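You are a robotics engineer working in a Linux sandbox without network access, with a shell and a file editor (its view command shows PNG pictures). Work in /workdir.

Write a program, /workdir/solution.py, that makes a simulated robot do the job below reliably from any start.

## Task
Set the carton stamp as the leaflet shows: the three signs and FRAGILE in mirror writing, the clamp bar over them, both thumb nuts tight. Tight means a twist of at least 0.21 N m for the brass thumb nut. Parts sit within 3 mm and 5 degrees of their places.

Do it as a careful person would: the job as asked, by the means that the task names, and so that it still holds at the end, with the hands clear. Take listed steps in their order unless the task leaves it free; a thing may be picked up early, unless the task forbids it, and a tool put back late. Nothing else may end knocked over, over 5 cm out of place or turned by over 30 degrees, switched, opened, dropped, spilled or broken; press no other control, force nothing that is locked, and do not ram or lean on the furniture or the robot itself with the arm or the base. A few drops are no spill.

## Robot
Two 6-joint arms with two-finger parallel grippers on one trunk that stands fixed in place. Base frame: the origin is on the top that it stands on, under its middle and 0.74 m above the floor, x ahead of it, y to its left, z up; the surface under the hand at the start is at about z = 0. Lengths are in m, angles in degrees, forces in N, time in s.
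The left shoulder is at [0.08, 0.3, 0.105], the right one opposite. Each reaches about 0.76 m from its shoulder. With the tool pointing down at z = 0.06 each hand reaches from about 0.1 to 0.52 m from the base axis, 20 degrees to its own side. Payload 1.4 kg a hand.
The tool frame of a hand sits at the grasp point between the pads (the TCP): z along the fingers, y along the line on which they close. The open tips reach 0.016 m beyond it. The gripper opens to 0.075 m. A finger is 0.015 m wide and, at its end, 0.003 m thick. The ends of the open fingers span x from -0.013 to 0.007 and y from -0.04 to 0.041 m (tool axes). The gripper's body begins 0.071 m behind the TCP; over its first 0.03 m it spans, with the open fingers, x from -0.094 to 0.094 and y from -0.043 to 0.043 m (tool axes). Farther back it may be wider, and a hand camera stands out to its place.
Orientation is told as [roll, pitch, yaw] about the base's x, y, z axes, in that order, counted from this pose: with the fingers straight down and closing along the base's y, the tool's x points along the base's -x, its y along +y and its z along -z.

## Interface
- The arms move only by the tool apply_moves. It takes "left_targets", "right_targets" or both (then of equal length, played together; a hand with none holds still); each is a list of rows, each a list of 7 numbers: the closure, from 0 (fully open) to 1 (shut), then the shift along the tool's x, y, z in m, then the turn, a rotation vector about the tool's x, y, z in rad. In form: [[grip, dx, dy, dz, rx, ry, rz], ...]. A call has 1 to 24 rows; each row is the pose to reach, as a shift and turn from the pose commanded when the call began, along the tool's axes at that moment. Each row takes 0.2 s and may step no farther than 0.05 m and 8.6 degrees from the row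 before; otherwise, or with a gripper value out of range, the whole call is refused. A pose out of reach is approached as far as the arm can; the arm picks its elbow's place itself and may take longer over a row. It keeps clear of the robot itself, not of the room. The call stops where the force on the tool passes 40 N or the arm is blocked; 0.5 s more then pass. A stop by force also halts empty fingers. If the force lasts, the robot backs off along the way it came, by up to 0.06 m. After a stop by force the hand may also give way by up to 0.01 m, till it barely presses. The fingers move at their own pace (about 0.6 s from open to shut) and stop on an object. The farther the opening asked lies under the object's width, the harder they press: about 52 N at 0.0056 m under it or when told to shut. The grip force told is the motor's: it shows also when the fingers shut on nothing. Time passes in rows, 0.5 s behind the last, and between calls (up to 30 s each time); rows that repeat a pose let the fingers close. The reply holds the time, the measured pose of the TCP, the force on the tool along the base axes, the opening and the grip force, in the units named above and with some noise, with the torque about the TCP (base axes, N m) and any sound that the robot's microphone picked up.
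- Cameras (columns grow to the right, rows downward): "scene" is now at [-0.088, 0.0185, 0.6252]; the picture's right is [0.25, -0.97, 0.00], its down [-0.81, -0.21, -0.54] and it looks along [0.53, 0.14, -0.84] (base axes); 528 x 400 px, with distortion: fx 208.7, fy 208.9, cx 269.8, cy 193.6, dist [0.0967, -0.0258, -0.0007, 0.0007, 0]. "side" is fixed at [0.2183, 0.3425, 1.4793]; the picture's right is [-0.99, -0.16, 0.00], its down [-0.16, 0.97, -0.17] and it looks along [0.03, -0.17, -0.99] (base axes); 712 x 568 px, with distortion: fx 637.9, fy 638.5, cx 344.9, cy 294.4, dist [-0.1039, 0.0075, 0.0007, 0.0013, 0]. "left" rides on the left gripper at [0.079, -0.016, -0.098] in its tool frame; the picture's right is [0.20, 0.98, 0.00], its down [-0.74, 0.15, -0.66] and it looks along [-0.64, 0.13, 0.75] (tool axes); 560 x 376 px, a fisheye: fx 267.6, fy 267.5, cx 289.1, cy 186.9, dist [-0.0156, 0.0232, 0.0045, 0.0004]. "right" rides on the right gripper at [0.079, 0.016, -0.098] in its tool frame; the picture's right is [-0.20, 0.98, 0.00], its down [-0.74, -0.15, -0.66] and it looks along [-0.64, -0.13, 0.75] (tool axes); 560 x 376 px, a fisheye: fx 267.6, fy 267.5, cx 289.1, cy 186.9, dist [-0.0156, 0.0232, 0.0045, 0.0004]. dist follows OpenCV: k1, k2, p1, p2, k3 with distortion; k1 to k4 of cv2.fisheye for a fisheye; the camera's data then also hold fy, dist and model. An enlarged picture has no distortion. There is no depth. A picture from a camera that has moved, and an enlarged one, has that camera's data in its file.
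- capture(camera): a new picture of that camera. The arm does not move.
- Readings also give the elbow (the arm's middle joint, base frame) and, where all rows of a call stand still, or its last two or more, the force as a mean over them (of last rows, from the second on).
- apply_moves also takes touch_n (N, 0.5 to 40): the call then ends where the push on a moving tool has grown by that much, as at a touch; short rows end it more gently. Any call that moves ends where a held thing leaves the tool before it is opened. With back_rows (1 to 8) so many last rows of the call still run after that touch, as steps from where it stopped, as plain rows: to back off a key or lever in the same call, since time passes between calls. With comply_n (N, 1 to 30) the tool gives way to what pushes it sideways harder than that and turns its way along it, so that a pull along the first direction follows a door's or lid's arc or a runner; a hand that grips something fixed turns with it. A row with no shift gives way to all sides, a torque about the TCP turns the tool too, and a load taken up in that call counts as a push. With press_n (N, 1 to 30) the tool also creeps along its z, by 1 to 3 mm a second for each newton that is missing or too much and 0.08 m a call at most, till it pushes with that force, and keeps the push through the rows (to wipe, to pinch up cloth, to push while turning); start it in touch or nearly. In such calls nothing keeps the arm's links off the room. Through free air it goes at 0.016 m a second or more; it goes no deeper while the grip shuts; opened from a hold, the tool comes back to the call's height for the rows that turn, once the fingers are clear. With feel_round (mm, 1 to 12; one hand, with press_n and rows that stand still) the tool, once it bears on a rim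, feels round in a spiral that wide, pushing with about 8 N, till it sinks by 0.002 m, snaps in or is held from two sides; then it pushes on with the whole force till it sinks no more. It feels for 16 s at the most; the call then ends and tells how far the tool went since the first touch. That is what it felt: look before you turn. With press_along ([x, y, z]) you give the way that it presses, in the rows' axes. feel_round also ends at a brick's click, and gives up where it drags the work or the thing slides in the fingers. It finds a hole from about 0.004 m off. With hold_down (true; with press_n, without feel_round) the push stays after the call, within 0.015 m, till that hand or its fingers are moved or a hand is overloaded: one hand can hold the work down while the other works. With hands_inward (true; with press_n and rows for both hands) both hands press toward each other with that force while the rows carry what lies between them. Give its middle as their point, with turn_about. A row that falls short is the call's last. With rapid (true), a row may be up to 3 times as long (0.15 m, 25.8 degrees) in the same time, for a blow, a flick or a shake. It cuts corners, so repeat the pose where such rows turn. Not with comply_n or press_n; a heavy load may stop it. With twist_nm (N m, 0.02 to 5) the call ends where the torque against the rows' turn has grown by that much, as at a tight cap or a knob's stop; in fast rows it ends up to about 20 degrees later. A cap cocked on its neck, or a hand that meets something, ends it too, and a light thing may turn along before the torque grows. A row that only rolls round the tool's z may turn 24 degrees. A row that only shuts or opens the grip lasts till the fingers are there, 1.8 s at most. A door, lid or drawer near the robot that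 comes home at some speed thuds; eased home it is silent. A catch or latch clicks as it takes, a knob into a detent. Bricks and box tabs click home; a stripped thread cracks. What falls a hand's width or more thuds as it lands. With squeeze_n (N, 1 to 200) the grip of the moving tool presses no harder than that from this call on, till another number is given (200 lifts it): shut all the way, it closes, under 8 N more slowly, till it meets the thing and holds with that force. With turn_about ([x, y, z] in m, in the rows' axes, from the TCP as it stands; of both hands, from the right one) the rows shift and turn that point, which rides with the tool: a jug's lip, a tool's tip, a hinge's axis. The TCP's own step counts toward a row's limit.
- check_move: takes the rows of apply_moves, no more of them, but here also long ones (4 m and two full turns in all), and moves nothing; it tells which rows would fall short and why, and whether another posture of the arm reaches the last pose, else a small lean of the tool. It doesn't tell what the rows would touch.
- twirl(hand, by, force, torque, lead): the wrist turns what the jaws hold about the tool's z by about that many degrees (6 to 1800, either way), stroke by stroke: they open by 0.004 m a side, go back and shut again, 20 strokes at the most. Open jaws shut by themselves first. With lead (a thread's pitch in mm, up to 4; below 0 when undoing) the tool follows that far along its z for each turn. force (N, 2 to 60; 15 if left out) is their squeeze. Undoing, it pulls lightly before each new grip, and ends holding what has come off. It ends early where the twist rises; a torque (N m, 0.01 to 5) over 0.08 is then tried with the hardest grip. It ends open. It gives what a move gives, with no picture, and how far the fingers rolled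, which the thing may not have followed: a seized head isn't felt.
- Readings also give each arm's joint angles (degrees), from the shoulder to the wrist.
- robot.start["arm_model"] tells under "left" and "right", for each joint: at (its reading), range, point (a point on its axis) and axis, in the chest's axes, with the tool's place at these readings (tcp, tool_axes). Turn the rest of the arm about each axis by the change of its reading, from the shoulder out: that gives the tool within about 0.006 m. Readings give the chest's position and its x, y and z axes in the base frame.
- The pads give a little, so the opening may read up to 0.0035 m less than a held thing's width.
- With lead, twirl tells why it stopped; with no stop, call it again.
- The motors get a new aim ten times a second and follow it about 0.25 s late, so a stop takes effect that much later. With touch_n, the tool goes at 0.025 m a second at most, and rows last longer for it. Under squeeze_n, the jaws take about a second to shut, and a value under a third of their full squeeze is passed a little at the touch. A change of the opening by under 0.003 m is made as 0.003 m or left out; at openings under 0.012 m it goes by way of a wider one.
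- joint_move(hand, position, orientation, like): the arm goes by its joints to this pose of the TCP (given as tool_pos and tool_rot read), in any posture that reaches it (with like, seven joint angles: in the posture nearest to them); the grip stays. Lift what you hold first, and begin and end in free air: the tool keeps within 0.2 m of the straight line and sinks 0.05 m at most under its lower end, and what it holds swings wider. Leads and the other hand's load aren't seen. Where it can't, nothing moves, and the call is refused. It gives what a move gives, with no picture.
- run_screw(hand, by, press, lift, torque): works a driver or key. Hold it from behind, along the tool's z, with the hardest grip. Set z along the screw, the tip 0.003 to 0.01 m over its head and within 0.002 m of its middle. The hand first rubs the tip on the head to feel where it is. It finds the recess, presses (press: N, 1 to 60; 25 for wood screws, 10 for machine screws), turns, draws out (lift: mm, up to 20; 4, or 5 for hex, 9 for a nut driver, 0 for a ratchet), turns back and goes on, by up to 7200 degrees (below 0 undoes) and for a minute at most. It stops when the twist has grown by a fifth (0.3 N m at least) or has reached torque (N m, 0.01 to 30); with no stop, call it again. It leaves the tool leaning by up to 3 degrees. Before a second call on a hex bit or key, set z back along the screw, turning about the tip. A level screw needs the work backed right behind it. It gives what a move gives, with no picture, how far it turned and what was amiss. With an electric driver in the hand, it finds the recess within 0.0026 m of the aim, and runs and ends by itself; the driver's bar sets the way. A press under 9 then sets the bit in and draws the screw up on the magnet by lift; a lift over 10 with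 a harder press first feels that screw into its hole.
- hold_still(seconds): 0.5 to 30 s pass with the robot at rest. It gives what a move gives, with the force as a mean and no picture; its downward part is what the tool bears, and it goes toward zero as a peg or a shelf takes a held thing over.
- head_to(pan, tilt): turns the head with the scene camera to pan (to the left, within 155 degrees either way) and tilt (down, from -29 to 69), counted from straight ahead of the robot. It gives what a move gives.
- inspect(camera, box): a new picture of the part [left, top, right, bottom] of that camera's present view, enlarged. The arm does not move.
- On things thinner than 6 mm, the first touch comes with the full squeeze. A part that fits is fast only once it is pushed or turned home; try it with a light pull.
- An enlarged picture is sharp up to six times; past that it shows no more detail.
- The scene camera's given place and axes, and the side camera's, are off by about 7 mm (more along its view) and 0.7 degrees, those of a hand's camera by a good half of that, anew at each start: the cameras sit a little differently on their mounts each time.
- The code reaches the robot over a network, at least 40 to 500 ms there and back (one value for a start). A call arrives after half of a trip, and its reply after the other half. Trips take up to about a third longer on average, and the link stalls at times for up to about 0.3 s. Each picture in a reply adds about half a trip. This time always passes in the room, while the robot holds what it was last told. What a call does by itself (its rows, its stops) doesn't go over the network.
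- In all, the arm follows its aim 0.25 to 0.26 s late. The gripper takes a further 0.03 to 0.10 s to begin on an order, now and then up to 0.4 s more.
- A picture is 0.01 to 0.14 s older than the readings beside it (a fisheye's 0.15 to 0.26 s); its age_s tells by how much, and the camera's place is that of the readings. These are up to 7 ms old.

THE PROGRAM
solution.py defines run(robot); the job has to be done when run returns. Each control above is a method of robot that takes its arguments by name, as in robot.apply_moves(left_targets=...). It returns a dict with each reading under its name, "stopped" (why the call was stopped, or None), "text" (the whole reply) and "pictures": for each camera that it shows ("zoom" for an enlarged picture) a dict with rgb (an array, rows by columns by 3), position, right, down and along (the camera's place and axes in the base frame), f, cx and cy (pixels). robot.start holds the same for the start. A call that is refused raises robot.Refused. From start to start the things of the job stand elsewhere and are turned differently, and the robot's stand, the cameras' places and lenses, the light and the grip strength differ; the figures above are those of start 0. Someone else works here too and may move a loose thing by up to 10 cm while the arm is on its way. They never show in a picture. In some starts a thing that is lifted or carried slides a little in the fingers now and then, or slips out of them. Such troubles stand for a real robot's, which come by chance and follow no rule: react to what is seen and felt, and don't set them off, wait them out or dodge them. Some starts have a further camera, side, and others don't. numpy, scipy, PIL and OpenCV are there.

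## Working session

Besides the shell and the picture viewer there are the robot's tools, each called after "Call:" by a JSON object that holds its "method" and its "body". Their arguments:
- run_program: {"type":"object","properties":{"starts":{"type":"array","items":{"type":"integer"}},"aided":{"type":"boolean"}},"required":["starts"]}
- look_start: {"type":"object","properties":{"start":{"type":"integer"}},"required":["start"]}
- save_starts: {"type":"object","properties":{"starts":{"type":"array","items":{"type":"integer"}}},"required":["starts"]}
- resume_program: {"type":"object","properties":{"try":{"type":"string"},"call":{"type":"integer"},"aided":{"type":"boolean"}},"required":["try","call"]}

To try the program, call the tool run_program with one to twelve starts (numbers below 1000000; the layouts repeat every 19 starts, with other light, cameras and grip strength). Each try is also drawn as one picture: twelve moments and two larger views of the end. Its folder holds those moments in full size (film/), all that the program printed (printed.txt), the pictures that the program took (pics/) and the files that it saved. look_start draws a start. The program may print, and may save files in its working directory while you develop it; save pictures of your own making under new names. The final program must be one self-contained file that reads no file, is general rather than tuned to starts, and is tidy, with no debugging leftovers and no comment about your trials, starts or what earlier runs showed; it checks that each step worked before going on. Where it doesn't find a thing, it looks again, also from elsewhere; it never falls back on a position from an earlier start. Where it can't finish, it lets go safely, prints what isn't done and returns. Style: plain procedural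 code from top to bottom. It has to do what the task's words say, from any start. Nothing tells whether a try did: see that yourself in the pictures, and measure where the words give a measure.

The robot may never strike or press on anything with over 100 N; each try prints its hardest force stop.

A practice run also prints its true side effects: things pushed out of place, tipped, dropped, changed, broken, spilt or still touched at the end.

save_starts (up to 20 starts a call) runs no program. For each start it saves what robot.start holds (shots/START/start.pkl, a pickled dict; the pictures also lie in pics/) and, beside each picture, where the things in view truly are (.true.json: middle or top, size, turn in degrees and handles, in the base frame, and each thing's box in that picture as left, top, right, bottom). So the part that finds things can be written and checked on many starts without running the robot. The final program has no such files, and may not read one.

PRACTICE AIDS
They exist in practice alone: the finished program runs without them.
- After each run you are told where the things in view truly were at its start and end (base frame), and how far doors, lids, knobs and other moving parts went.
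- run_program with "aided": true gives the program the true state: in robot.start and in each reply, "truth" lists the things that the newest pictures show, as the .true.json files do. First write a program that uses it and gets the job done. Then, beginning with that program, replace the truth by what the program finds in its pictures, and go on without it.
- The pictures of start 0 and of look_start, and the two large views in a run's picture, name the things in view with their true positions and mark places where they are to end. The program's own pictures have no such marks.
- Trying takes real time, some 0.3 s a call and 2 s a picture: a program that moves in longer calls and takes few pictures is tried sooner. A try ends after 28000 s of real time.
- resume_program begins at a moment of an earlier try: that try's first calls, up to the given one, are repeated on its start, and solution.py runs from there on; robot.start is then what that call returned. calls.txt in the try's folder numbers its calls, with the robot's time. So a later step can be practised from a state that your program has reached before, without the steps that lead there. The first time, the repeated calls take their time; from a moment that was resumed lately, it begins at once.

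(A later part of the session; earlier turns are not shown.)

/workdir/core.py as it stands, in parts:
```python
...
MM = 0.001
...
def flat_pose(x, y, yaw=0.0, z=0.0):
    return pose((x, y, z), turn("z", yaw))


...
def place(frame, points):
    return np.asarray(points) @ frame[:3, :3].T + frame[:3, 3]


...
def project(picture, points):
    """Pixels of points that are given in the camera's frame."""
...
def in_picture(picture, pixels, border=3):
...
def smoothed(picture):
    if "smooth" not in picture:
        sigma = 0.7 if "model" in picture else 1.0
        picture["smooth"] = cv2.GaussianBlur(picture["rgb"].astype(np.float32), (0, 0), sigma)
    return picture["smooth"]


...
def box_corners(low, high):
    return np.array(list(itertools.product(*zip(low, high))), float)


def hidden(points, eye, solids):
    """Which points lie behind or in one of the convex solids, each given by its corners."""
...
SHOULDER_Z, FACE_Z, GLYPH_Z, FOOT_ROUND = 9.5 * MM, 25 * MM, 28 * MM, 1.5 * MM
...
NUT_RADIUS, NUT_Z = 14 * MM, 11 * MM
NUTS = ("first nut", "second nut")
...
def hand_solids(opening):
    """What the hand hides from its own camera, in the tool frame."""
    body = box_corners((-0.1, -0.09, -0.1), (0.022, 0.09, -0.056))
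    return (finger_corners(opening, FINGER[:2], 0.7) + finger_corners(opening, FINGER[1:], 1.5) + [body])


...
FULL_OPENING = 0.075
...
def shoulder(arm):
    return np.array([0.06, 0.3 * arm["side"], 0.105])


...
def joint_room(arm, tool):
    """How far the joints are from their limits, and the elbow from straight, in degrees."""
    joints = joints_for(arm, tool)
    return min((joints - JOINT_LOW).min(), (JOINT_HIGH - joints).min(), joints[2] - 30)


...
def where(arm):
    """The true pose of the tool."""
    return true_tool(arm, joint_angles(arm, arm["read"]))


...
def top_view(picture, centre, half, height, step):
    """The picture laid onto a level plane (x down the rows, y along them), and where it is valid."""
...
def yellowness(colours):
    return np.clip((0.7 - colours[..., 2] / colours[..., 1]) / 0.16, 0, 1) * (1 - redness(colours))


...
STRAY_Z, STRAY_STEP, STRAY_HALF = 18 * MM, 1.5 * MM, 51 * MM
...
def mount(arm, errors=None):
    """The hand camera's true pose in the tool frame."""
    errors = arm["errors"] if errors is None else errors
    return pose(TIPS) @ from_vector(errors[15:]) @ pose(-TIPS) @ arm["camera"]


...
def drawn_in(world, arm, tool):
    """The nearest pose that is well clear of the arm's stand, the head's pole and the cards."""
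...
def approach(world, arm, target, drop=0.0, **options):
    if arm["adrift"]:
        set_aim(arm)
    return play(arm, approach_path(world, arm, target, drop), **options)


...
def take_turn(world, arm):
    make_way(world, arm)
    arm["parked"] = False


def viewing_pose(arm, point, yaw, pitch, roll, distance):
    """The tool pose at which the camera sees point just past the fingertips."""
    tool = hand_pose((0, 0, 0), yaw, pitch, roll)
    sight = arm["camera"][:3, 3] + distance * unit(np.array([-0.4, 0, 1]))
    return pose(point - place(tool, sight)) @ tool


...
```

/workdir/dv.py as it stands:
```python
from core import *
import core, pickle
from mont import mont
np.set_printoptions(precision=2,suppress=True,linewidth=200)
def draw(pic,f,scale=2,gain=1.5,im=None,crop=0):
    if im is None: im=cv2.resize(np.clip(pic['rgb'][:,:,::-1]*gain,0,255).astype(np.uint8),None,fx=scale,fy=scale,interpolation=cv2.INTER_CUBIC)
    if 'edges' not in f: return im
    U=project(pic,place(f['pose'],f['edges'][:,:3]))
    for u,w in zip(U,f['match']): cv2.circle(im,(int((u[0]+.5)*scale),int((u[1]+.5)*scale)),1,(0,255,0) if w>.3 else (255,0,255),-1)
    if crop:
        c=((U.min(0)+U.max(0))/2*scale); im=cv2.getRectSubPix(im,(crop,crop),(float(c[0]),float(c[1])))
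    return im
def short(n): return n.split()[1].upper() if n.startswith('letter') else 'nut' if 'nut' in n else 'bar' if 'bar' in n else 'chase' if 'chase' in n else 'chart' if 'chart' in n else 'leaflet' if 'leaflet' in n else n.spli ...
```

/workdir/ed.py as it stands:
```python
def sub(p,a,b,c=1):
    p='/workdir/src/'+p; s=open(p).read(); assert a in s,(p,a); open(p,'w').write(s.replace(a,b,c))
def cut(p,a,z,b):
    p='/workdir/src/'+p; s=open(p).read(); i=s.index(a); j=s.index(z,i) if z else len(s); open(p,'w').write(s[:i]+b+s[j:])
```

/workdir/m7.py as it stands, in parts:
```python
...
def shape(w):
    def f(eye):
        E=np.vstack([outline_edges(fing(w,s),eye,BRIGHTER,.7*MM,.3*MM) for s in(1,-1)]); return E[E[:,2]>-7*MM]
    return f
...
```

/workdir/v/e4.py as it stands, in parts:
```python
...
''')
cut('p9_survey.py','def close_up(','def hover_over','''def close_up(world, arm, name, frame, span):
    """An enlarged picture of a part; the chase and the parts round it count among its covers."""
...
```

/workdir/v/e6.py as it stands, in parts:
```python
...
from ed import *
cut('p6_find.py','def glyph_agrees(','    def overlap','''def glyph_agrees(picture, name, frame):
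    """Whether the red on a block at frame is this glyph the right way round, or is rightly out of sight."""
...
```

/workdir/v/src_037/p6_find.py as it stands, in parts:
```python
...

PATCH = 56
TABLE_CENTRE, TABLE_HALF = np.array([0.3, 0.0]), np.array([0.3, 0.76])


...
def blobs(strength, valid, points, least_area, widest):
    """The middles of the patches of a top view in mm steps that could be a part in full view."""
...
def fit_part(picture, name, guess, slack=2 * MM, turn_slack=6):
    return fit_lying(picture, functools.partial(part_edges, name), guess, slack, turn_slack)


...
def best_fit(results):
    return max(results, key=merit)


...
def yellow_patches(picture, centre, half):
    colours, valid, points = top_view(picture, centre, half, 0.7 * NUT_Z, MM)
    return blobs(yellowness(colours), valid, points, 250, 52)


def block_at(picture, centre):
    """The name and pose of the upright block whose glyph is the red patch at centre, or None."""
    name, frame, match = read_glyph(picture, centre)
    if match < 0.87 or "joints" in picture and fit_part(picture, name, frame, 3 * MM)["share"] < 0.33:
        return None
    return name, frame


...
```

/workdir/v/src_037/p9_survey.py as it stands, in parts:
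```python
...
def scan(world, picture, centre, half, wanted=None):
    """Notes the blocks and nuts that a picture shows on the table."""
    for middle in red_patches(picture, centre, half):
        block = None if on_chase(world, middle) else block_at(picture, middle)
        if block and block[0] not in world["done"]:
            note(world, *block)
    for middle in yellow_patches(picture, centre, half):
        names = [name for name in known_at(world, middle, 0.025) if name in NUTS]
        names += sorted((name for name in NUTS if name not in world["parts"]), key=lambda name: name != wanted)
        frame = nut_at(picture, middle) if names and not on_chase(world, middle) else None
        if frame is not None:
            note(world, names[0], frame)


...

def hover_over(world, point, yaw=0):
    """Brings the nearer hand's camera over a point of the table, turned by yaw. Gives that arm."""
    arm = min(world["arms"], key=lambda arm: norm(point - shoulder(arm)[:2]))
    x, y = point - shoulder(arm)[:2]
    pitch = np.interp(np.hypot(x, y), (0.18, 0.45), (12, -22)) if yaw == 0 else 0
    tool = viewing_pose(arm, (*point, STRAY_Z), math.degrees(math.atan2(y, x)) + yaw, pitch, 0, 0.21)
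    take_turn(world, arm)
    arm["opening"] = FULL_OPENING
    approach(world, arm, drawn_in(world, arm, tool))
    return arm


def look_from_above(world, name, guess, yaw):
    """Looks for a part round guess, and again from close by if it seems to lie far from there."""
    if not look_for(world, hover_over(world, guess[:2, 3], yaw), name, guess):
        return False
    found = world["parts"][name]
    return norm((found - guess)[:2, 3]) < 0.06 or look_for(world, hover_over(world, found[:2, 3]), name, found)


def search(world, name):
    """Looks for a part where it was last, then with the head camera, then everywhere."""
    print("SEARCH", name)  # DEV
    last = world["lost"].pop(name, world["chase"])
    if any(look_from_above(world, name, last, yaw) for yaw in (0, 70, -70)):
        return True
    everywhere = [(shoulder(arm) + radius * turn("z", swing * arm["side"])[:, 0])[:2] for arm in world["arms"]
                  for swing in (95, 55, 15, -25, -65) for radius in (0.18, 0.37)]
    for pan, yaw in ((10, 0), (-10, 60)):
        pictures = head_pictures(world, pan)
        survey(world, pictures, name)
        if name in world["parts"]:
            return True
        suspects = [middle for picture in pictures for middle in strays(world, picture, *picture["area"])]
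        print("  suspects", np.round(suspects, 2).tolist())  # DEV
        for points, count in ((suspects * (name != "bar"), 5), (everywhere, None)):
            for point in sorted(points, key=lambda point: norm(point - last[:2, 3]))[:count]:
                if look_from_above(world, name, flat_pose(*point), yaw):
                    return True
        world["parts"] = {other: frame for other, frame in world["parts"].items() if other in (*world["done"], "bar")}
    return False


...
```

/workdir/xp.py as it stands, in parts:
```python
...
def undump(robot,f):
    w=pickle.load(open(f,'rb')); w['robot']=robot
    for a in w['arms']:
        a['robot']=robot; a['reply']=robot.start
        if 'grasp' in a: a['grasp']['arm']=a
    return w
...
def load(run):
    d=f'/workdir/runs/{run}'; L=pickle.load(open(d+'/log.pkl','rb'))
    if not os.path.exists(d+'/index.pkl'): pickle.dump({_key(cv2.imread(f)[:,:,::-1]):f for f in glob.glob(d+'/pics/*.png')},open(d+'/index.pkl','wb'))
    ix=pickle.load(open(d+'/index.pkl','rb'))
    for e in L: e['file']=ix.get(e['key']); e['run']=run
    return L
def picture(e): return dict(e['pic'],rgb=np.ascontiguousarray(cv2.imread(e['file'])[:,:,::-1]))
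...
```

```bash
cd /workdir && cat > t28.py <<'E'
from xp import *
# glare statistics: share of clipped green on the table and on nut tops
import collections
for run in sorted(glob.glob('runs/03[3-9]_*')):
    run=os.path.basename(run)
    if not os.path.exists(f'runs/{run}/log.pkl'): continue
    L=load(run); out=[]; tab=collections.defaultdict(list)
    for e in L:
        if not e['file']: continue
        if e['by'] in('look_at_nut',) or e['name'] in NUTS or e['by']=='head_pictures' or e['up']=='calibrate':
            im=cv2.imread(e['file']); h,w=im.shape[:2]
            tab[e['kind']].append(np.percentile(im[...,1],70))
            if 'model' not in e['pic'] and e['kind']=='hand':
                c=(im[h//4:3*h//4,w//4:3*w//4,1]>245).mean()
                if c>.02: out.append((e['by'],round(e['clock']),round(float(c),2)))
    print(run,{k:int(max(v)) for k,v in tab.items()},len(out),out[:3])
E
python3 t28.py
```

```text
033_start20 {'head': 209, 'hand': 151} 0 []
033_start21 {'head': 130, 'hand': 115} 0 []
033_start22 {'head': 181, 'hand': 187} 0 []
033_start23 {'head': 107, 'hand': 106} 0 []
033_start24 {'head': 166, 'hand': 100} 0 []
033_start25 {'head': 130, 'hand': 93} 0 []
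033_start26 {'head': 150, 'hand': 119} 0 []
033_start27 {'head': 149, 'hand': 154} 0 []
033_start28 {'head': 252, 'hand': 117} 1 [('measure_camera', 45, 0.03)]
033_start29 {'head': 246, 'hand': 170} 1 [('measure_camera', 36, 0.06)]
034_start26 {} 0 []
035_start26 {} 0 []
036_start26 {} 0 []
037_start20 {} 0 []
038_start30 {'head': 130, 'hand': 122} 0 []
038_start31 {'head': 139, 'hand': 129} 0 []
038_start32 {'head': 135, 'hand': 103} 0 []
038_start33 {'head': 218, 'hand': 125} 0 []
038_start34 {'head': 138, 'hand': 117} 0 []
038_start35 {'head': 136, 'hand': 111} 1 [('measure_camera', 34, 0.07)]
038_start36 {'head': 220, 'hand': 141} 0 []
038_start37 {'head': 141, 'hand': 147} 0 []
038_start43 {'head': 134, 'hand': 133} 1 [('measure_camera', 28, 0.19)]
038_start45 {'head': 100, 'hand': 124} 1 [('measure_camera', 28, 0.08)]
039_start49 {'head': 147, 'hand': 114} 1 [('measure_camera', 31, 0.07)]
039_start50 {'head': 170, 'hand': 141} 0 []
039_start55 {'head': 224, 'hand': 146} 0 []
039_start64 {'head': 148, 'hand': 127} 0 []
```

```bash
cd /workdir && sed -n 1,95p src/p2_math.py; cat ed.py; cat src/p1_head.py
```

```text
# ---------------------------------------------------------------- poses and cameras


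def turn(axis, degrees):
    """Rotation matrix about the axis "x", "y" or "z"."""
    return cv2.Rodrigues(np.eye(3)["xyz".index(axis)] * np.radians(degrees))[0]


def pose(position=(0, 0, 0), rotation=np.eye(3)):
    frame = np.eye(4)
    frame[:3, :3] = rotation
    frame[:3, 3] = position
    return frame


def flat_pose(x, y, yaw=0.0, z=0.0):
    return pose((x, y, z), turn("z", yaw))


def yaw_of(frame):
    return np.degrees(np.arctan2(frame[1, 0] - frame[0, 1], frame[0, 0] + frame[1, 1]))


def tilt_of(frame):
    return np.degrees(np.arccos(np.clip(frame[2, 2], -1, 1)))


def wrap(degrees, period=360):
    return (degrees + period / 2) % period - period / 2


def raised(frame, height):
    return pose((0, 0, height)) @ frame


def from_vector(vector):
    """Pose from a shift and a rotation vector in rad."""
    return pose(vector[:3], cv2.Rodrigues(np.array(vector[3:], float))[0])


def to_vector(frame):
    return np.r_[frame[:3, 3], Rotation.from_matrix(frame[:3, :3]).as_rotvec()]


def place(frame, points):
    return np.asarray(points) @ frame[:3, :3].T + frame[:3, 3]


def unit(vectors):
    return vectors / (norm(vectors, axis=-1, keepdims=True) + 1e-12)


def camera_pose(picture):
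    """The camera's pose in the base frame as the robot tells it."""
    axes = np.array([picture["right"], picture["down"], picture["along"]]).T
    return pose(picture["position"], Rotation.from_matrix(axes).as_matrix())


def project(picture, points):
    """Pixels of points that are given in the camera's frame."""
    x, y, z = points[..., 0], points[..., 1], points[..., 2]
    if picture.get("model") == "fisheye":
        k = picture["dist"]
        radius = np.hypot(x, y) + 1e-12
        angle = np.arctan2(radius, z)
        a2 = angle * angle
        scale = angle * (1 + a2 * (k[0] + a2 * (k[1] + a2 * (k[2] + a2 * k[3])))) / radius
        a, b = x * scale, y * scale
    else:
        a, b = x / np.maximum(z, 1e-4), y / np.maximum(z, 1e-4)
        if picture.get("model") == "radial":
            k = picture["dist"]
            r2 = np.minimum(a * a + b * b, 3.5)
            scale = 1 + r2 * (k[0] + r2 * (k[1] + r2 * k[4]))
            a, b = (a * scale + 2 * k[2] * a * b + k[3] * (r2 + 2 * a * a),
                    b * scale + k[2] * (r2 + 2 * b * b) + 2 * k[3] * a * b)
    return np.stack([picture["f"] * a + picture["cx"],
                     picture.get("fy", picture["f"]) * b + picture["cy"]], -1)


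def in_picture(picture, pixels, border=3):
    height, width = picture["rgb"].shape[:2]
    u, v = pixels[..., 0], pixels[..., 1]
    inside = (u > border) & (v > border) & (u < width - 1 - border) & (v < height - 1 - border)
    if picture.get("model") == "fisheye":
        inside &= np.hypot(u - picture["cx"], v - picture["cy"]) < 1.04 * picture["f"]
    return inside


def smoothed(picture):
    if "smooth" not in picture:
        sigma = 0.7 if "model" in picture else 1.0
        picture["smooth"] = cv2.GaussianBlur(picture["rgb"].astype(np.float32), (0, 0), sigma)
    return picture["smooth"]

def sub(p,a,b,c=1):
    p='/workdir/src/'+p; s=open(p).read(); assert a in s,(p,a); open(p,'w').write(s.replace(a,b,c))
def cut(p,a,z,b):
    p='/workdir/src/'+p; s=open(p).read(); i=s.index(a); j=s.index(z,i) if z else len(s); open(p,'w').write(s[:i]+b+s[j:])
"""Sets the carton stamp: three signs, FRAGILE, the clamp bar and two thumb nuts.

The head camera finds the parts. Each arm measures its own errors against the type chase, and
every grasp and every insertion is aimed with the hand camera by fitting the part's known shape
to the edges in the picture. Lengths are in m and angles in degrees unless said otherwise.
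"""
import functools
import itertools
import math

import cv2
import numpy as np
from numpy.linalg import inv, norm
from scipy.ndimage import gaussian_filter
from scipy.optimize import least_squares
from scipy.spatial import ConvexHull
from scipy.spatial.transform import Rotation

MM = 0.001
```

```bash
cd /workdir && cat > t29.py <<'E'
from xp import *
# which table points does hover_over really show?
class R: start={}
w=undump(R,'runs/039_start55/state_ready.pkl')
def view(point,yaw):
    arm = min(w["arms"], key=lambda arm: norm(point - shoulder(arm)[:2]))
    x, y = point - shoulder(arm)[:2]
    pitch = np.interp(np.hypot(x, y), (0.18, 0.45), (12, -22)) if yaw == 0 else 0
    tool = drawn_in(w,arm,viewing_pose(arm, (*point, STRAY_Z), math.degrees(math.atan2(y, x)) + yaw, pitch, 0, 0.21))
    pts=box_corners(np.r_[point-.02,0],np.r_[point+.02,.028])
    seen=place(inv(tool@mount(arm)),pts)
    ok=in_picture(arm['lens'],project(arm['lens'],seen)).all() and not hidden(place(inv(tool),pts),arm['camera'][:3,3],hand_solids(FULL_OPENING)).any()
    return ok, joint_room(arm,tool)
for yaw in (0,70,-70):
    print('yaw',yaw)
    for x in np.arange(.55,0,-.03):
        print('%.2f'%x,''.join((lambda r:('#' if r[1]>0 else 'j') if r[0] else '.')(view(np.array([x,y]),yaw)) if min(norm([x-.06,abs(y)-.3]),norm([x,y]))>.06 else 'O' for y in np.arange(.72,-.73,-.03)))
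E
python3 t29.py
```

```text
yaw 0
0.55 j###############################################j
0.52 ##j###########################################j##
0.49 #################################################
0.46 j###############################################j
0.43 j###############################################j
0.40 #################################################
0.37 #################################################
0.34 #################################################
0.31 #################################################
0.28 #################################################
0.25 #################################################
0.22 #################################################
0.19 ##################################..#############
0.16 ############.....##############.......###########
0.13 ###########.......############........###########
0.10 ##########...OOO...###########...OOO...##########
0.07 ##########...OOO...###########...OOO...##########
0.04 ##########...OOO...####OOO####...OOO...##########
0.01 ##########...OOO..#####OOO#####..OOO...##########
yaw 70
0.55 ###########.############....#..................##
0.52 ########.######....#####......###########.......#
0.49 ######.#############..##.#..###############......
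0.46 #######################.#.###################....
0.43 ###.####################.#####################...
0.40 #############################################.#..
0.37 ##############################################.#.
0.34 #.#############################################.#
0.31 ################################################.
0.28 .###############################################.
0.25 #################################################
0.22 #################################################
0.19 #################################################
0.16 #################################################
0.13 #######################.#########################
0.10 #############OOO######......#.###OOO#############
0.07 #############OOO..............###OOO#############
0.04 #############OOO.......OOO......#OOO#############
0.01 #############OOO.......OOO..#...#OOO#############
yaw -70
0.55 ########........###...###############...#########
0.52 ######....#######..###..#####...####.####.#######
0.49 ####...#############.##.##..###############.#####
0.46 ##...###################..##################.####
0.43 #...#########################################.###
0.40 ..############################################.##
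0.37 ..#############################################.#
0.34 .################################################
0.31 ################################################.
0.28 #################################################
0.25 #################################################
0.22 #################################################
0.19 #################################################
0.16 #################################################
0.13 #############..#########..#######################
0.10 ############.OOO.##.#......######OOO#############
0.07 ############.OOO###..............OOO#############
0.04 ############.OOO##.....OOO.......OOO#############
0.01 ############.OOO#...###OOO.......OOO#############
```

```bash
cd /workdir && cp -r src v/src_039 && python3 - <<'E'
from ed import *
cut('p9_survey.py','def hover_over(','def look_from_above(','''def hover_pose(world, arm, point, yaw):
    x, y = point - shoulder(arm)[:2]
    pitch = np.interp(np.hypot(x, y), (0.18, 0.45), (12, -22)) if yaw == 0 else 0
    tool = viewing_pose(arm, (*point, STRAY_Z), math.degrees(math.atan2(y, x)) + yaw, pitch, 0, 0.21)
    return drawn_in(world, arm, tool)


def in_view(arm, tool, point):
    """Whether the camera of a hand at tool would see all of a part that lies at point."""
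    corners = place(inv(tool), box_corners((*point - 0.02, 0), (*point + 0.02, GLYPH_Z)))
    return (in_picture(arm["lens"], project(arm["lens"], place(inv(arm["camera"]), corners))).all()
            and not hidden(corners, arm["camera"][:3, 3], hand_solids(FULL_OPENING)).any())


def hover_over(world, point, yaw=0):
    """Brings the nearer hand's camera over a point of the table, turned by yaw if that shows it. Gives that arm."""
    arm = min(world["arms"], key=lambda arm: norm(point - shoulder(arm)[:2]))
    tools = [hover_pose(world, arm, point, each) for each in (yaw, 0, 70, -70)]
    take_turn(world, arm)
    arm["opening"] = FULL_OPENING
    approach(world, arm, max(tools, key=lambda tool: in_view(arm, tool, point)))
    return arm


''')
sub('p6_find.py','''def block_at(picture, centre):''','''def without_glare(picture):
    """The picture with all that is blinding bright painted like brass, whose flat top can mirror the light."""
    rgb = np.where(picture["rgb"][..., 1:2] > 245, np.uint8(BRASS), picture["rgb"])
    return dict({key: value for key, value in picture.items() if key != "smooth"}, rgb=rgb)


def block_at(picture, centre):''')
sub('p6_find.py','PATCH = 56\n','PATCH = 56\nBRASS = (200, 150, 50)\n')
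sub('p9_survey.py','''    for middle in yellow_patches(picture, centre, half):
        names =''','''    scan_for_nuts(world, picture, centre, half, wanted)
    if not all(name in world["parts"] for name in NUTS):
        scan_for_nuts(world, without_glare(picture), centre, half, wanted)


def scan_for_nuts(world, picture, centre, half, wanted):
    for middle in yellow_patches(picture, centre, half):
        names =''')
E
./build.sh && cat > t30.py <<'E'
from xp import *
# nuts found in the head survey pictures with and without the glare pass
for run in sorted(glob.glob('runs/03[13-9]_*')):
    run=os.path.basename(run)
    if not os.path.exists(f'runs/{run}/log.pkl'): continue
    L=load(run); res={0:[],1:[]}; cand=0; t=time.process_time()
    H=[e for e in L if e['by']=='head_pictures' and e['file']][:12]
    cells=list(itertools.product((-1 / 2, 1 / 2), np.arange(-5, 6, 2) / 6)); half=TABLE_HALF/(2,6)+.03
    for e,c in zip(H,cells):
        p=picture(e); centre=TABLE_CENTRE+c*TABLE_HALF
        for k,q in enumerate((p,without_glare(p))):
            for m in yellow_patches(q,centre,half):
                r=best_fit(fit_part(q, NUTS[0], flat_pose(*m, yaw), 3 * MM, 10) for yaw in (0, 15))
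                res[k].append((*np.int32(m*1e3).tolist(),round(float(r['share']),2),round(r['met'])))
    if H: print(run,res[0],'| new',[r for r in res[1] if not any(abs(r[0]-s[0])+abs(r[1]-s[1])<10 for s in res[0])])
E
python3 t30.py
```

```text
031_start13 [(264, -359, 0.73, 93), (391, -271, 0.79, 101)] | new []
031_start14 [(214, -205, 0.72, 92)] | new [(194, -307, 0.68, 87)]
031_start16 [(499, -426, 0.88, 112), (440, -155, 0.87, 112)] | new []
031_start17 [(128, -244, 0.78, 99), (128, -244, 0.77, 98), (329, -186, 0.84, 108)] | new []
033_start20 [(194, 129, 0.78, 100), (336, -86, 0.08, 10), (310, 48, 0.82, 105)] | new []
033_start21 [(334, -436, 0.82, 105), (503, -59, 0.81, 103)] | new []
033_start22 [(251, -389, 0.86, 110), (309, -350, 0.86, 110)] | new []
033_start23 [(169, -131, 0.8, 103), (324, -463, 0.8, 103)] | new []
033_start24 [(190, -358, 0.79, 101), (430, -524, 0.87, 111)] | new []
033_start25 [(336, -440, 0.84, 108), (511, -101, 0.9, 115)] | new []
033_start26 [(452, -516, 0.87, 111), (375, -377, 0.87, 112), (452, -516, 0.88, 113)] | new []
033_start27 [(308, -480, 0.82, 105), (308, -480, 0.83, 106), (458, -148, 0.88, 113)] | new []
033_start28 [(216, -31, 0.7, 90), (354, -143, 0.77, 98)] | new []
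033_start29 [(350, -404, 0.77, 99), (477, -347, 0.83, 106)] | new []
038_start30 [(210, -246, 0.74, 94), (210, -246, 0.74, 94), (364, -252, 0.82, 105), (363, -252, 0.82, 105), (451, -223, 0.06, 7), (319, 175, 0.19, 24), (368, 257, 0.17, 21), (411, 47, 0.18, 23), (367, 256, 0.17, 22), (399, 305, 0.11, 15)] | new []
038_start31 [(340, -303, 0.8, 102), (350, -374, 0.79, 101)] | new []
038_start32 [(291, -355, 0.81, 104), (290, -355, 0.81, 103), (424, -266, 0.87, 112)] | new []
038_start33 [(198, -315, 0.7, 90), (216, -213, 0.76, 97)] | new []
038_start34 [(311, -321, 0.83, 106), (434, -274, 0.89, 114)] | new []
038_start35 [(501, -434, 0.89, 114), (441, -162, 0.92, 117)] | new []
038_start36 [(122, -217, 0.55, 70), (316, -161, 0.74, 95)] | new []
038_start37 [(184, -225, 0.67, 86), (450, -374, 0.84, 108)] | new []
038_start43 [(198, -361, 0.77, 99), (441, -523, 0.85, 109)] | new []
038_start45 [(235, -368, 0.21, 27), (449, -522, 0.87, 111), (373, -382, 0.89, 113), (317, 175, 0.18, 23), (497, 134, 0.18, 23)] | new []
039_start49 [(209, -237, 0.7, 90), (361, -240, 0.84, 108)] | new []
039_start50 [(349, -291, 0.83, 107), (358, -361, 0.81, 104), (434, 223, 0.12, 15)] | new []
039_start55 [(239, -149, 0.07, 9), (334, -276, 0.17, 22), (330, -182, 0.8, 102)] | new []
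039_start64 [(443, -499, 0.83, 107), (370, -365, 0.84, 108), (443, -499, 0.83, 106)] | new []
```

```bash
cd /workdir && cat > t31.py <<'E'
from xp import *
ims=[]
for run,pt in (('039_start55',(.13,-.24)),('038_start45',(.235,-.368)),('031_start14',(.194,-.307)),('038_start36',(.122,-.217))):
    L=load(run); H=[e for e in L if e['by']=='head_pictures' and e['file']][:12]
    for e in H:
        p=picture(e); col,valid,_=top_view(p,pt,(.04,.04),.008,.0004)
        if valid.all():
            c2=top_view(without_glare(p),pt,(.04,.04),.008,.0004)[0]
            print(run,col[100,75],col[5,5],col[...,1].max())
            ims.append(np.vstack([col[...,::-1],c2[...,::-1],np.dstack([yellowness(c2)*255]*3)]).clip(0,255).astype(np.uint8)); break
cv2.imwrite('v/a.png',np.hstack(ims))
E
python3 t31.py
```

```text
039_start55 [248.09 246.5  228.59] [126.41 109.95  90.63] 248.66066
038_start45 [69.69 54.58 34.73] [105.68  97.78  80.24] 100.55766
031_start14 [248.57 257.79 187.76] [150.95 149.66 131.59] 257.9931
038_start36 [223.97 175.52  77.16] [66.63 61.89 56.33] 179.8988
```

View /workdir/v/a.png

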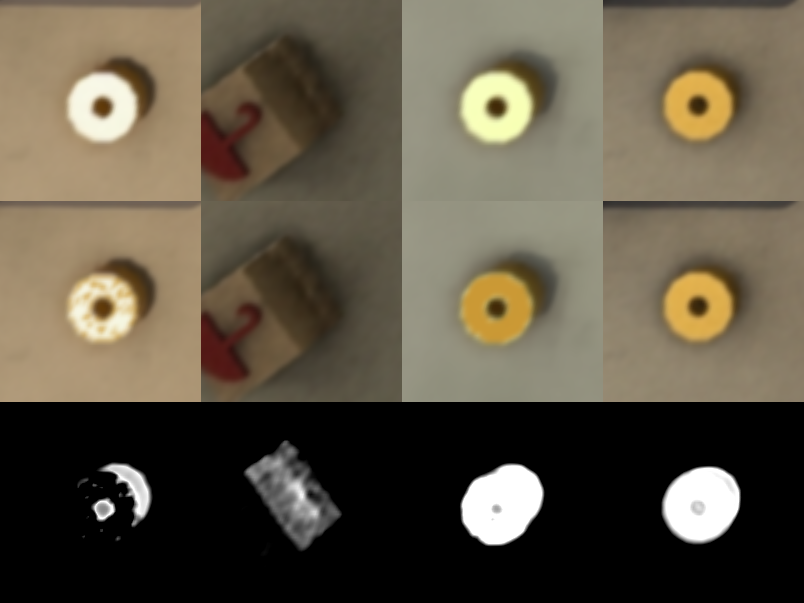

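```bash
cd /workdir && python3 - <<'E'
from ed import *
cut('p6_find.py','def without_glare(','def block_at(','''def without_glare(picture):
    """The picture with all that is very bright painted like brass, whose flat top can mirror the light."""
    green = smoothed(picture)[..., 1:2]
    rgb = np.where(green > min(1.3 * np.median(green), 240), np.uint8(BRASS), picture["rgb"])
    return dict({key: value for key, value in picture.items() if key != "smooth"}, rgb=rgb)


''')
E
./build.sh && python3 t30.py | sed 's/ \[.*| new/ new/'
```

```text
031_start13 new [(594, -144, 0.28, 36), (593, -104, 0.22, 28), (448, 216, 0.22, 28)]
031_start14 new [(195, -307, 0.7, 90), (563, 266, 0.25, 32), (311, 568, 0.17, 22), (365, 623, 0.17, 22)]
031_start16 new []
031_start17 new []
033_start20 new [(306, 476, 0.27, 35)]
033_start21 new [(294, 580, 0.09, 12)]
033_start22 new [(305, -287, 0.1, 12)]
033_start23 new []
033_start24 new []
033_start25 new [(148, -366, 0.12, 16)]
033_start26 new [(72, 419, 0.12, 16), (520, -106, 0.17, 22)]
033_start27 new []
033_start28 new [(307, -249, 0.28, 36), (461, 701, 0.18, 23), (494, 687, 0.18, 23)]
033_start29 new []
038_start30 new [(442, -98, 0.18, 23)]
038_start31 new [(460, 610, 0.19, 24), (498, 604, 0.18, 24)]
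038_start32 new [(482, 243, 0.22, 29)]
038_start33 new []
038_start34 new []
038_start35 new []
038_start36 new [(479, 42, 0.26, 34)]
038_start37 new []
038_start43 new [(516, 513, 0.19, 25)]
038_start45 new []
039_start49 new [(170, -452, 0.28, 36), (93, 426, 0.18, 23)]
039_start50 new []
039_start55 new [(174, -101, 0.22, 28), (187, -127, 0.2, 25), (244, -157, 0.18, 23), (498, 24, 0.17, 22)]
039_start64 new [(147, 480, 0.16, 20)]
```

```bash
cd /workdir && python3 t31.py && cat > t32.py <<'E'
from xp import *
L=load('039_start55'); H=[e for e in L if e['by']=='head_pictures' and e['file']]
cells=list(itertools.product((-1 / 2, 1 / 2), np.arange(-5, 6, 2) / 6))*3; half=TABLE_HALF/(2,6)+.03
print(len(H))
for e,c in zip(H,cells):
    centre=TABLE_CENTRE+c*TABLE_HALF
    if (abs(centre-(.13,-.24))<half).all():
        p=picture(e); print(centre,half,np.median(smoothed(p)[...,1]),yellow_patches(without_glare(p),centre,half),yellow_patches(without_glare(p),(.13,-.24),(.05,.05)))
E
python3 t32.py
```

```text
039_start55 [248.09 246.5  228.59] [126.41 109.95  90.63] 248.66066
038_start45 [69.69 54.58 34.73] [105.68  97.78  80.24] 100.55766
031_start14 [248.57 257.79 187.76] [150.95 149.66 131.59] 257.9931
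038_start36 [223.97 175.52  77.16] [66.63 61.89 56.33] 179.8988
36
[ 0.15 -0.38] [0.18 0.16] 109.926834 [] []
[ 0.15 -0.13] [0.18 0.16] 105.24309 [array([ 0.17, -0.1 ]), array([ 0.19, -0.13]), array([ 0.24, -0.16])] []
[ 0.15 -0.38] [0.18 0.16] 137.53358 [] [array([ 0.13, -0.24])]
[ 0.15 -0.13] [0.18 0.16] 95.73431 [] []
[ 0.15 -0.38] [0.18 0.16] 135.82094 [] [array([ 0.13, -0.24])]
[ 0.15 -0.13] [0.18 0.16] 99.7074 [] []
```

View /workdir/v/a.png

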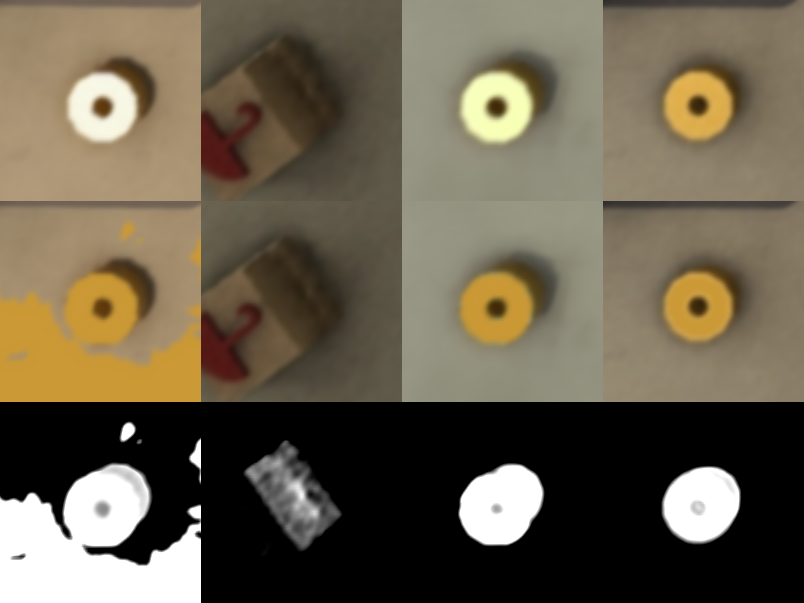

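```bash
cd /workdir && python3 - <<'E'
from ed import *
cut('p6_find.py','def without_glare(','def block_at(','''def without_glare(picture):
    """The picture with its small bright spots painted like brass, whose flat top can mirror the light."""
    green, size = smoothed(picture)[..., 1], round(0.04 * picture["f"] / picture["eye"][2, 3])
    bright = green > 1.25 * cv2.morphologyEx(green, cv2.MORPH_OPEN, np.ones((size, size), np.uint8))
    rgb = np.where(bright[..., None], np.uint8(BRASS), picture["rgb"])
    return dict({key: value for key, value in picture.items() if key != "smooth"}, rgb=rgb)


''')
E
./build.sh && time python3 t30.py | sed 's/ \[.*| new/ new/'
```

```text
031_start13 new [(151, -647, 0.22, 29), (196, -645, 0.26, 33), (259, -633, 0.22, 29), (6, -367, 0.15, 19), (43, -491, 0.12, 15), (81, -124, 0.25, 32), (183, 267, 0.35, 45), (276, 331, 0.27, 34), (215, 633, 0.21, 27), (266, 569, 0.14, 18), (355, -653, 0.07, 9), (361, 462, 0.26, 33)]
031_start14 new [(102, -646, 0.15, 20), (184, -666, 0.24, 31), (195, -307, 0.5, 64), (164, 1, 0.28, 36), (164, 0, 0.27, 35), (295, 497, 0.32, 41), (180, 673, 0.23, 30), (242, 605, 0.1, 13), (294, 497, 0.29, 37), (349, -667, 0.13, 16)]
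031_start16 new [(190, -633, 0.3, 38), (256, -618, 0.38, 49), (238, -147, 0.24, 31), (153, 69, 0.34, 43), (193, 186, 0.39, 50), (277, 256, 0.22, 29), (241, 304, 0.31, 40), (279, 254, 0.34, 44), (191, 673, 0.26, 33), (251, 604, 0.13, 16), (252, 667, 0.1, 12), (418, -756, 0.15, 19), (569, -75, 0.15, 19), (428, 158, 0.15, 19)]
031_start17 new [(142, -656, 0.24, 30), (187, -653, 0.26, 33), (254, -641, 0.23, 30), (137, 605, 0.11, 14), (185, 645, 0.28, 36), (242, 582, 0.12, 15), (246, 638, 0.18, 24), (358, -667, 0.08, 11), (335, -224, 0.12, 16), (400, 405, 0.26, 33), (413, 510, 0.38, 49), (415, 510, 0.31, 39)]
033_start20 new [(210, -605, 0.26, 33), (234, 133, 0.17, 21), (108, 540, 0.23, 30), (195, 641, 0.18, 23)]
033_start21 new [(138, -644, 0.14, 18), (183, -640, 0.28, 36), (134, -164, 0.36, 47), (128, 139, 0.17, 22), (227, 49, 0.3, 39), (187, 610, 0.28, 36), (295, 582, 0.19, 24), (365, -317, 0.11, 14), (399, -372, 0.22, 28)]
033_start22 new [(175, -649, 0.18, 23), (210, -736, 0.3, 39), (222, -646, 0.24, 31), (287, -636, 0.38, 48), (90, -232, 0.3, 39), (181, 482, 0.19, 24), (285, 252, 0.32, 41), (158, 627, 0.12, 15), (206, 670, 0.28, 36), (264, 600, 0.11, 14), (286, -634, 0.37, 48), (395, -722, 0.22, 28), (450, -759, 0.1, 13), (492, -98, 0.19, 24), (370, 432, 0.29, 37), (416, 321, 0.34, 43)]
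033_start23 new [(157, -606, 0.18, 23), (202, -604, 0.26, 33), (262, -595, 0.2, 25), (214, 190, 0.39, 49), (274, 240, 0.3, 38), (173, 457, 0.17, 21), (194, 628, 0.27, 35), (245, 559, 0.15, 19), (435, -751, 0.16, 20), (513, -256, 0.14, 18), (515, -251, 0.15, 19), (570, 744, 0.13, 17)]
033_start24 new [(138, -632, 0.17, 22), (182, -628, 0.27, 35), (230, -358, 0.22, 29), (55, -102, 0.4, 51), (161, -201, 0.3, 39), (275, 52, 0.37, 47), (197, 677, 0.26, 34), (257, 609, 0.15, 19), (260, 674, 0.1, 13), (301, 557, 0.18, 23), (544, 532, 0.22, 28)]
033_start25 new [(155, -672, 0.19, 24), (201, -669, 0.32, 42), (40, -235, 0.16, 21), (155, 19, 0.47, 61), (160, 669, 0.17, 22), (210, 669, 0.27, 34), (268, 598, 0.15, 19), (367, -744, 0.34, 44), (595, 767, 0.21, 27)]
033_start26 new [(241, -232, 0.33, 43), (51, 146, 0.3, 38), (59, 197, 0.14, 17), (281, 156, 0.36, 46), (580, 735, 0.11, 14)]
033_start27 new [(240, -644, 0.4, 51), (240, 314, 0.31, 40), (247, 276, 0.17, 21), (234, 573, 0.15, 19), (236, 635, 0.21, 27), (499, 705, 0.07, 9)]
033_start28 new [(154, -619, 0.16, 21), (199, -618, 0.27, 34), (309, -605, 0.11, 14), (194, -114, 0.16, 21), (215, 361, 0.37, 48), (268, 331, 0.33, 42), (192, 600, 0.31, 39), (241, 541, 0.16, 20), (246, 591, 0.14, 17), (344, -685, 0.21, 27), (369, -647, 0.13, 17), (421, 286, 0.24, 31), (596, 699, 0.18, 23)]
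033_start29 new [(149, -657, 0.19, 25), (193, -653, 0.26, 33), (270, -291, 0.25, 32), (219, 361, 0.37, 48), (269, 332, 0.32, 40), (185, 609, 0.28, 36), (238, 548, 0.19, 24), (360, -667, 0.09, 12), (301, 443, 0.18, 23)]
038_start30 new [(262, -650, 0.29, 37), (175, 290, 0.25, 32), (176, 467, 0.11, 15), (262, 356, 0.23, 29), (200, 655, 0.25, 32), (258, 583, 0.1, 13), (518, -131, 0.22, 28), (328, 182, 0.25, 32)]
038_start31 new [(195, -627, 0.26, 34), (296, -713, 0.27, 35), (96, -480, 0.12, 16), (135, -88, 0.16, 20), (178, 140, 0.45, 58), (193, 611, 0.25, 32), (411, -747, 0.11, 15), (596, -100, 0.24, 31), (369, 88, 0.23, 29)]
038_start32 new [(166, -645, 0.23, 29), (213, -645, 0.25, 33), (200, 290, 0.49, 62), (297, 357, 0.33, 42), (219, 685, 0.26, 33), (279, 618, 0.11, 14), (280, 677, 0.13, 17), (381, -722, 0.33, 43), (386, -661, 0.07, 9), (384, 497, 0.36, 46)]
038_start33 new [(152, -673, 0.18, 23), (197, -670, 0.26, 33), (263, -655, 0.24, 31), (164, -12, 0.35, 44), (164, -12, 0.33, 42), (287, 472, 0.36, 46), (297, 375, 0.23, 29), (289, 426, 0.09, 12), (140, 587, 0.14, 17), (181, 626, 0.28, 36), (237, 563, 0.1, 13), (359, -672, 0.13, 17), (291, 429, 0.14, 18)]
038_start34 new [(241, -581, 0.11, 14), (77, -401, 0.16, 20), (266, 237, 0.23, 29), (313, 206, 0.17, 21), (309, 400, 0.33, 42)]
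038_start35 new [(194, -666, 0.28, 36), (281, -761, 0.23, 29), (152, 62, 0.28, 35), (190, 179, 0.25, 32), (274, 252, 0.25, 32), (238, 304, 0.26, 33), (274, 252, 0.29, 37), (142, 675, 0.14, 18), (189, 670, 0.28, 35), (427, 153, 0.14, 19)]
038_start36 new [(138, -588, 0.16, 20), (182, -586, 0.28, 36), (252, -93, 0.24, 31), (185, 150, 0.22, 28), (189, 649, 0.29, 37), (242, 585, 0.12, 16), (247, 642, 0.17, 21), (302, 634, 0.12, 15), (355, -617, 0.14, 18), (318, -200, 0.18, 23), (391, 417, 0.3, 38), (302, 633, 0.1, 12), (409, 523, 0.23, 29), (603, 737, 0.15, 20)]
038_start37 new [(152, -644, 0.18, 24), (197, -640, 0.25, 32), (186, 5, 0.46, 59), (185, 5, 0.46, 59), (285, 140, 0.34, 43), (93, 589, 0.14, 17), (211, 648, 0.3, 38), (368, -714, 0.15, 20)]
038_start43 new [(201, -617, 0.3, 39), (260, -601, 0.36, 46), (238, -363, 0.31, 40), (58, -110, 0.35, 44), (166, -205, 0.35, 45), (270, 44, 0.26, 33), (183, 628, 0.28, 36), (499, -460, 0.16, 21), (552, 508, 0.11, 14), (553, 508, 0.1, 12)]
038_start45 new [(56, 137, 0.34, 44), (63, 183, 0.31, 40), (168, 464, 0.21, 27), (189, 640, 0.23, 29), (514, 666, 0.07, 10), (595, 622, 0.15, 19)]
039_start49 new [(199, -639, 0.32, 40), (127, 319, 0.16, 20), (178, 295, 0.22, 28), (264, 362, 0.27, 35), (321, 183, 0.27, 35)]
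039_start50 new [(151, -608, 0.16, 21), (196, -608, 0.24, 31), (259, -598, 0.17, 22), (58, -469, 0.12, 15), (143, -73, 0.16, 21), (188, 160, 0.29, 37), (200, 660, 0.25, 31), (255, 595, 0.15, 19), (417, -735, 0.1, 12)]
039_start55 new [(149, -641, 0.22, 29), (195, -638, 0.27, 35), (258, -626, 0.37, 48), (182, 466, 0.16, 20), (212, 646, 0.26, 33), (265, 582, 0.14, 18), (270, 637, 0.17, 22), (361, -651, 0.13, 16), (427, 513, 0.4, 51)]
039_start64 new [(207, -650, 0.31, 40), (240, -227, 0.26, 33), (57, 148, 0.29, 37), (68, 199, 0.1, 13), (286, 158, 0.47, 60), (68, 614, 0.08, 10), (209, 664, 0.22, 28), (265, 600, 0.11, 14), (272, 660, 0.1, 13)]
real	0m20.039s
user	0m19.026s
sys	0m2.140s
```

```bash
cd /workdir && python3 - <<'E'
from ed import *
cut('p6_find.py','def without_glare(','def block_at(','''def glints(picture, centre, half):
    """The middles of bright discs, such as a nut's top makes when it mirrors the light."""
    colours, valid, points = top_view(picture, centre, half, NUT_Z, MM)
    grey = colours.mean(-1)
    around = cv2.morphologyEx(grey, cv2.MORPH_OPEN, np.ones((35, 35), np.uint8))
    return blobs(grey > 1.35 * around, valid, points, 450, 33)


''')
sub('p6_find.py','BRASS = (200, 150, 50)\n','')
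sub('p9_survey.py','''    scan_for_nuts(world, picture, centre, half, wanted)
    if not all(name in world["parts"] for name in NUTS):
        scan_for_nuts(world, without_glare(picture), centre, half, wanted)


def scan_for_nuts(world, picture, centre, half, wanted):
''','')
sub('p9_survey.py','''        print("  suspects"''','''        suspects += [middle for picture in pictures if name in NUTS for middle in glints(picture, *picture["area"])]
        print("  suspects"''')
E
./build.sh && cat > t30.py <<'E'
from xp import *
for run in sorted(glob.glob('runs/03[13-9]_*')):
    run=os.path.basename(run)
    if not os.path.exists(f'runs/{run}/log.pkl'): continue
    L=load(run)
    H=[e for e in L if e['by']=='head_pictures' and e['file']][:36]
    cells=list(itertools.product((-1 / 2, 1 / 2), np.arange(-5, 6, 2) / 6))*3; half=TABLE_HALF/(2,6)+.03
    if H: print(run,len(H),[np.int32(m*1e3).tolist() for e,c in zip(H,cells) for m in glints(picture(e),TABLE_CENTRE+c*TABLE_HALF,half)])
E
python3 t30.py; diff -r src v/src_039
```

```text
031_start13 12 [[264, -358], [518, 228]]
031_start14 36 [[194, -307], [214, -205], [196, -305], [196, -305]]
031_start16 12 [[524, -418]]
031_start17 12 [[397, 402]]
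033_start20 12 []
033_start21 12 [[529, -57]]
033_start22 12 [[378, 189]]
033_start23 24 [[324, -464], [327, -469], [390, 140]]
033_start24 24 [[188, -357], [371, 188], [188, -367], [521, 29]]
033_start25 12 [[397, 206]]
033_start26 12 [[50, 145], [277, 153], [324, 187], [530, 4]]
033_start27 12 [[307, -480], [396, -97]]
033_start28 24 [[193, -111], [240, -33], [346, -116]]
033_start29 12 [[362, -127]]
038_start30 12 [[209, -246], [535, 202]]
038_start31 12 [[420, 203]]
038_start32 12 [[290, -355], [294, 238], [290, -356]]
038_start33 12 [[197, -315]]
038_start34 12 [[169, 61], [230, 55]]
038_start35 12 []
038_start36 12 [[94, -210], [122, -217]]
038_start37 24 [[184, -225], [174, -220]]
038_start43 36 []
038_start45 12 [[54, 136], [276, 143]]
039_start49 12 [[209, -237]]
039_start50 12 [[481, 285]]
039_start55 36 [[328, -180]]
039_start64 12 [[328, 187]]
diff -r src/p6_find.py v/src_039/p6_find.py
115,122d114
< def glints(picture, centre, half):
<     """The middles of bright discs, such as a nut's top makes when it mirrors the light."""
<     colours, valid, points = top_view(picture, centre, half, NUT_Z, MM)
<     grey = colours.mean(-1)
<     around = cv2.morphologyEx(grey, cv2.MORPH_OPEN, np.ones((35, 35), np.uint8))
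<     return blobs(grey > 1.35 * around, valid, points, 450, 33)
< 
< 
diff -r src/p9_survey.py v/src_039/p9_survey.py
160c160,162
< def hover_pose(world, arm, point, yaw):
---
> def hover_over(world, point, yaw=0):
>     """Brings the nearer hand's camera over a point of the table, turned by yaw. Gives that arm."""
>     arm = min(world["arms"], key=lambda arm: norm(point - shoulder(arm)[:2]))
164,177d165
<     return drawn_in(world, arm, tool)
< 
< 
< def in_view(arm, tool, point):
<     """Whether the camera of a hand at tool would see all of a part that lies at point."""
<     corners = place(inv(tool), box_corners((*point - 0.02, 0), (*point + 0.02, GLYPH_Z)))
<     return (in_picture(arm["lens"], project(arm["lens"], place(inv(arm["camera"]), corners))).all()
<             and not hidden(corners, arm["camera"][:3, 3], hand_solids(FULL_OPENING)).any())
< 
< 
< def hover_over(world, point, yaw=0):
<     """Brings the nearer hand's camera over a point of the table, turned by yaw if that shows it. Gives that arm."""
<     arm = min(world["arms"], key=lambda arm: norm(point - shoulder(arm)[:2]))
<     tools = [hover_pose(world, arm, point, each) for each in (yaw, 0, 70, -70)]
180c168
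<     approach(world, arm, max(tools, key=lambda tool: in_view(arm, tool, point)))
---
>     approach(world, arm, drawn_in(world, arm, tool))
206d193
<         suspects += [middle for picture in pictures if name in NUTS for middle in glints(picture, *picture["area"])]
```

```bash
cd /workdir && cat > t32.py <<'E'
from xp import *
L=load('039_start55'); H=[e for e in L if e['by']=='head_pictures' and e['file']]
cells=list(itertools.product((-1 / 2, 1 / 2), np.arange(-5, 6, 2) / 6))*3; half=TABLE_HALF/(2,6)+.03
ims=[]
for e,c in zip(H,cells):
    centre=TABLE_CENTRE+c*TABLE_HALF
    if (abs(centre-(.13,-.24))<half).all() and centre[1]>-.2:
        p=picture(e); colours, valid, points = top_view(p, centre, half, NUT_Z, MM)
        grey = colours.mean(-1); around = cv2.morphologyEx(grey, cv2.MORPH_OPEN, np.ones((35, 35), np.uint8))
        ims.append(np.vstack([colours[...,::-1]*(valid[...,None]*.6+.4),np.dstack([(grey>1.35*around)*255]*3)]).clip(0,255).astype(np.uint8))
cv2.imwrite('v/a.png',np.hstack(ims))
E
python3 t32.py
```

```text
(no output)
```

View /workdir/v/a.png

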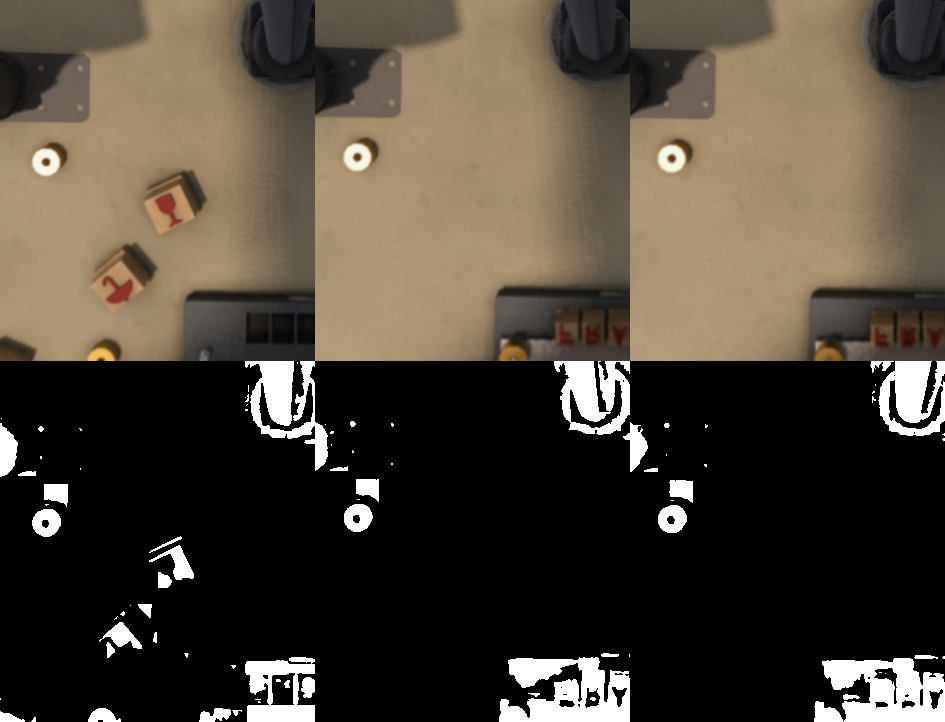

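```bash
cd /workdir && python3 - <<'E'
from ed import *
cut('p6_find.py','''    grey = colours.mean(-1)
    around = cv2.morphologyEx(grey, cv2.MORPH_OPEN''','def block_at(','''    grey = np.uint8(np.minimum(colours.mean(-1), 255))
    return blobs(grey > 1.35 * cv2.medianBlur(grey, 71), valid, points, 450, 33)


''')
E
./build.sh && python3 t30.py; cat dev_solution.py
```

```text
031_start13 12 []
031_start14 36 [[195, -308], [197, -306], [233, -655], [197, -306]]
031_start16 12 [[239, 663]]
031_start17 12 []
033_start20 12 [[568, 159]]
033_start21 12 []
033_start22 12 []
033_start23 24 [[248, -623], [592, -166]]
033_start24 24 [[225, -617], [226, -641], [239, 608]]
033_start25 12 []
033_start26 12 []
033_start27 12 [[594, -150]]
033_start28 24 []
033_start29 12 [[229, 600]]
038_start30 12 []
038_start31 12 []
038_start32 12 [[269, 676]]
038_start33 12 [[198, -316]]
038_start34 12 []
038_start35 12 [[238, 661]]
038_start36 12 [[232, 640]]
038_start37 24 [[233, 606]]
038_start43 36 [[241, -606], [237, 595]]
038_start45 12 []
039_start49 12 []
039_start50 12 [[245, 651]]
039_start55 36 [[131, -238], [255, 635], [596, -50], [126, -241], [126, -241], [592, -56], [128, -242], [128, -242]]
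039_start64 12 [[249, -641], [255, 655]]
import sys; sys.path.insert(0,'/workdir')
import xp
run=xp.dev_run
```

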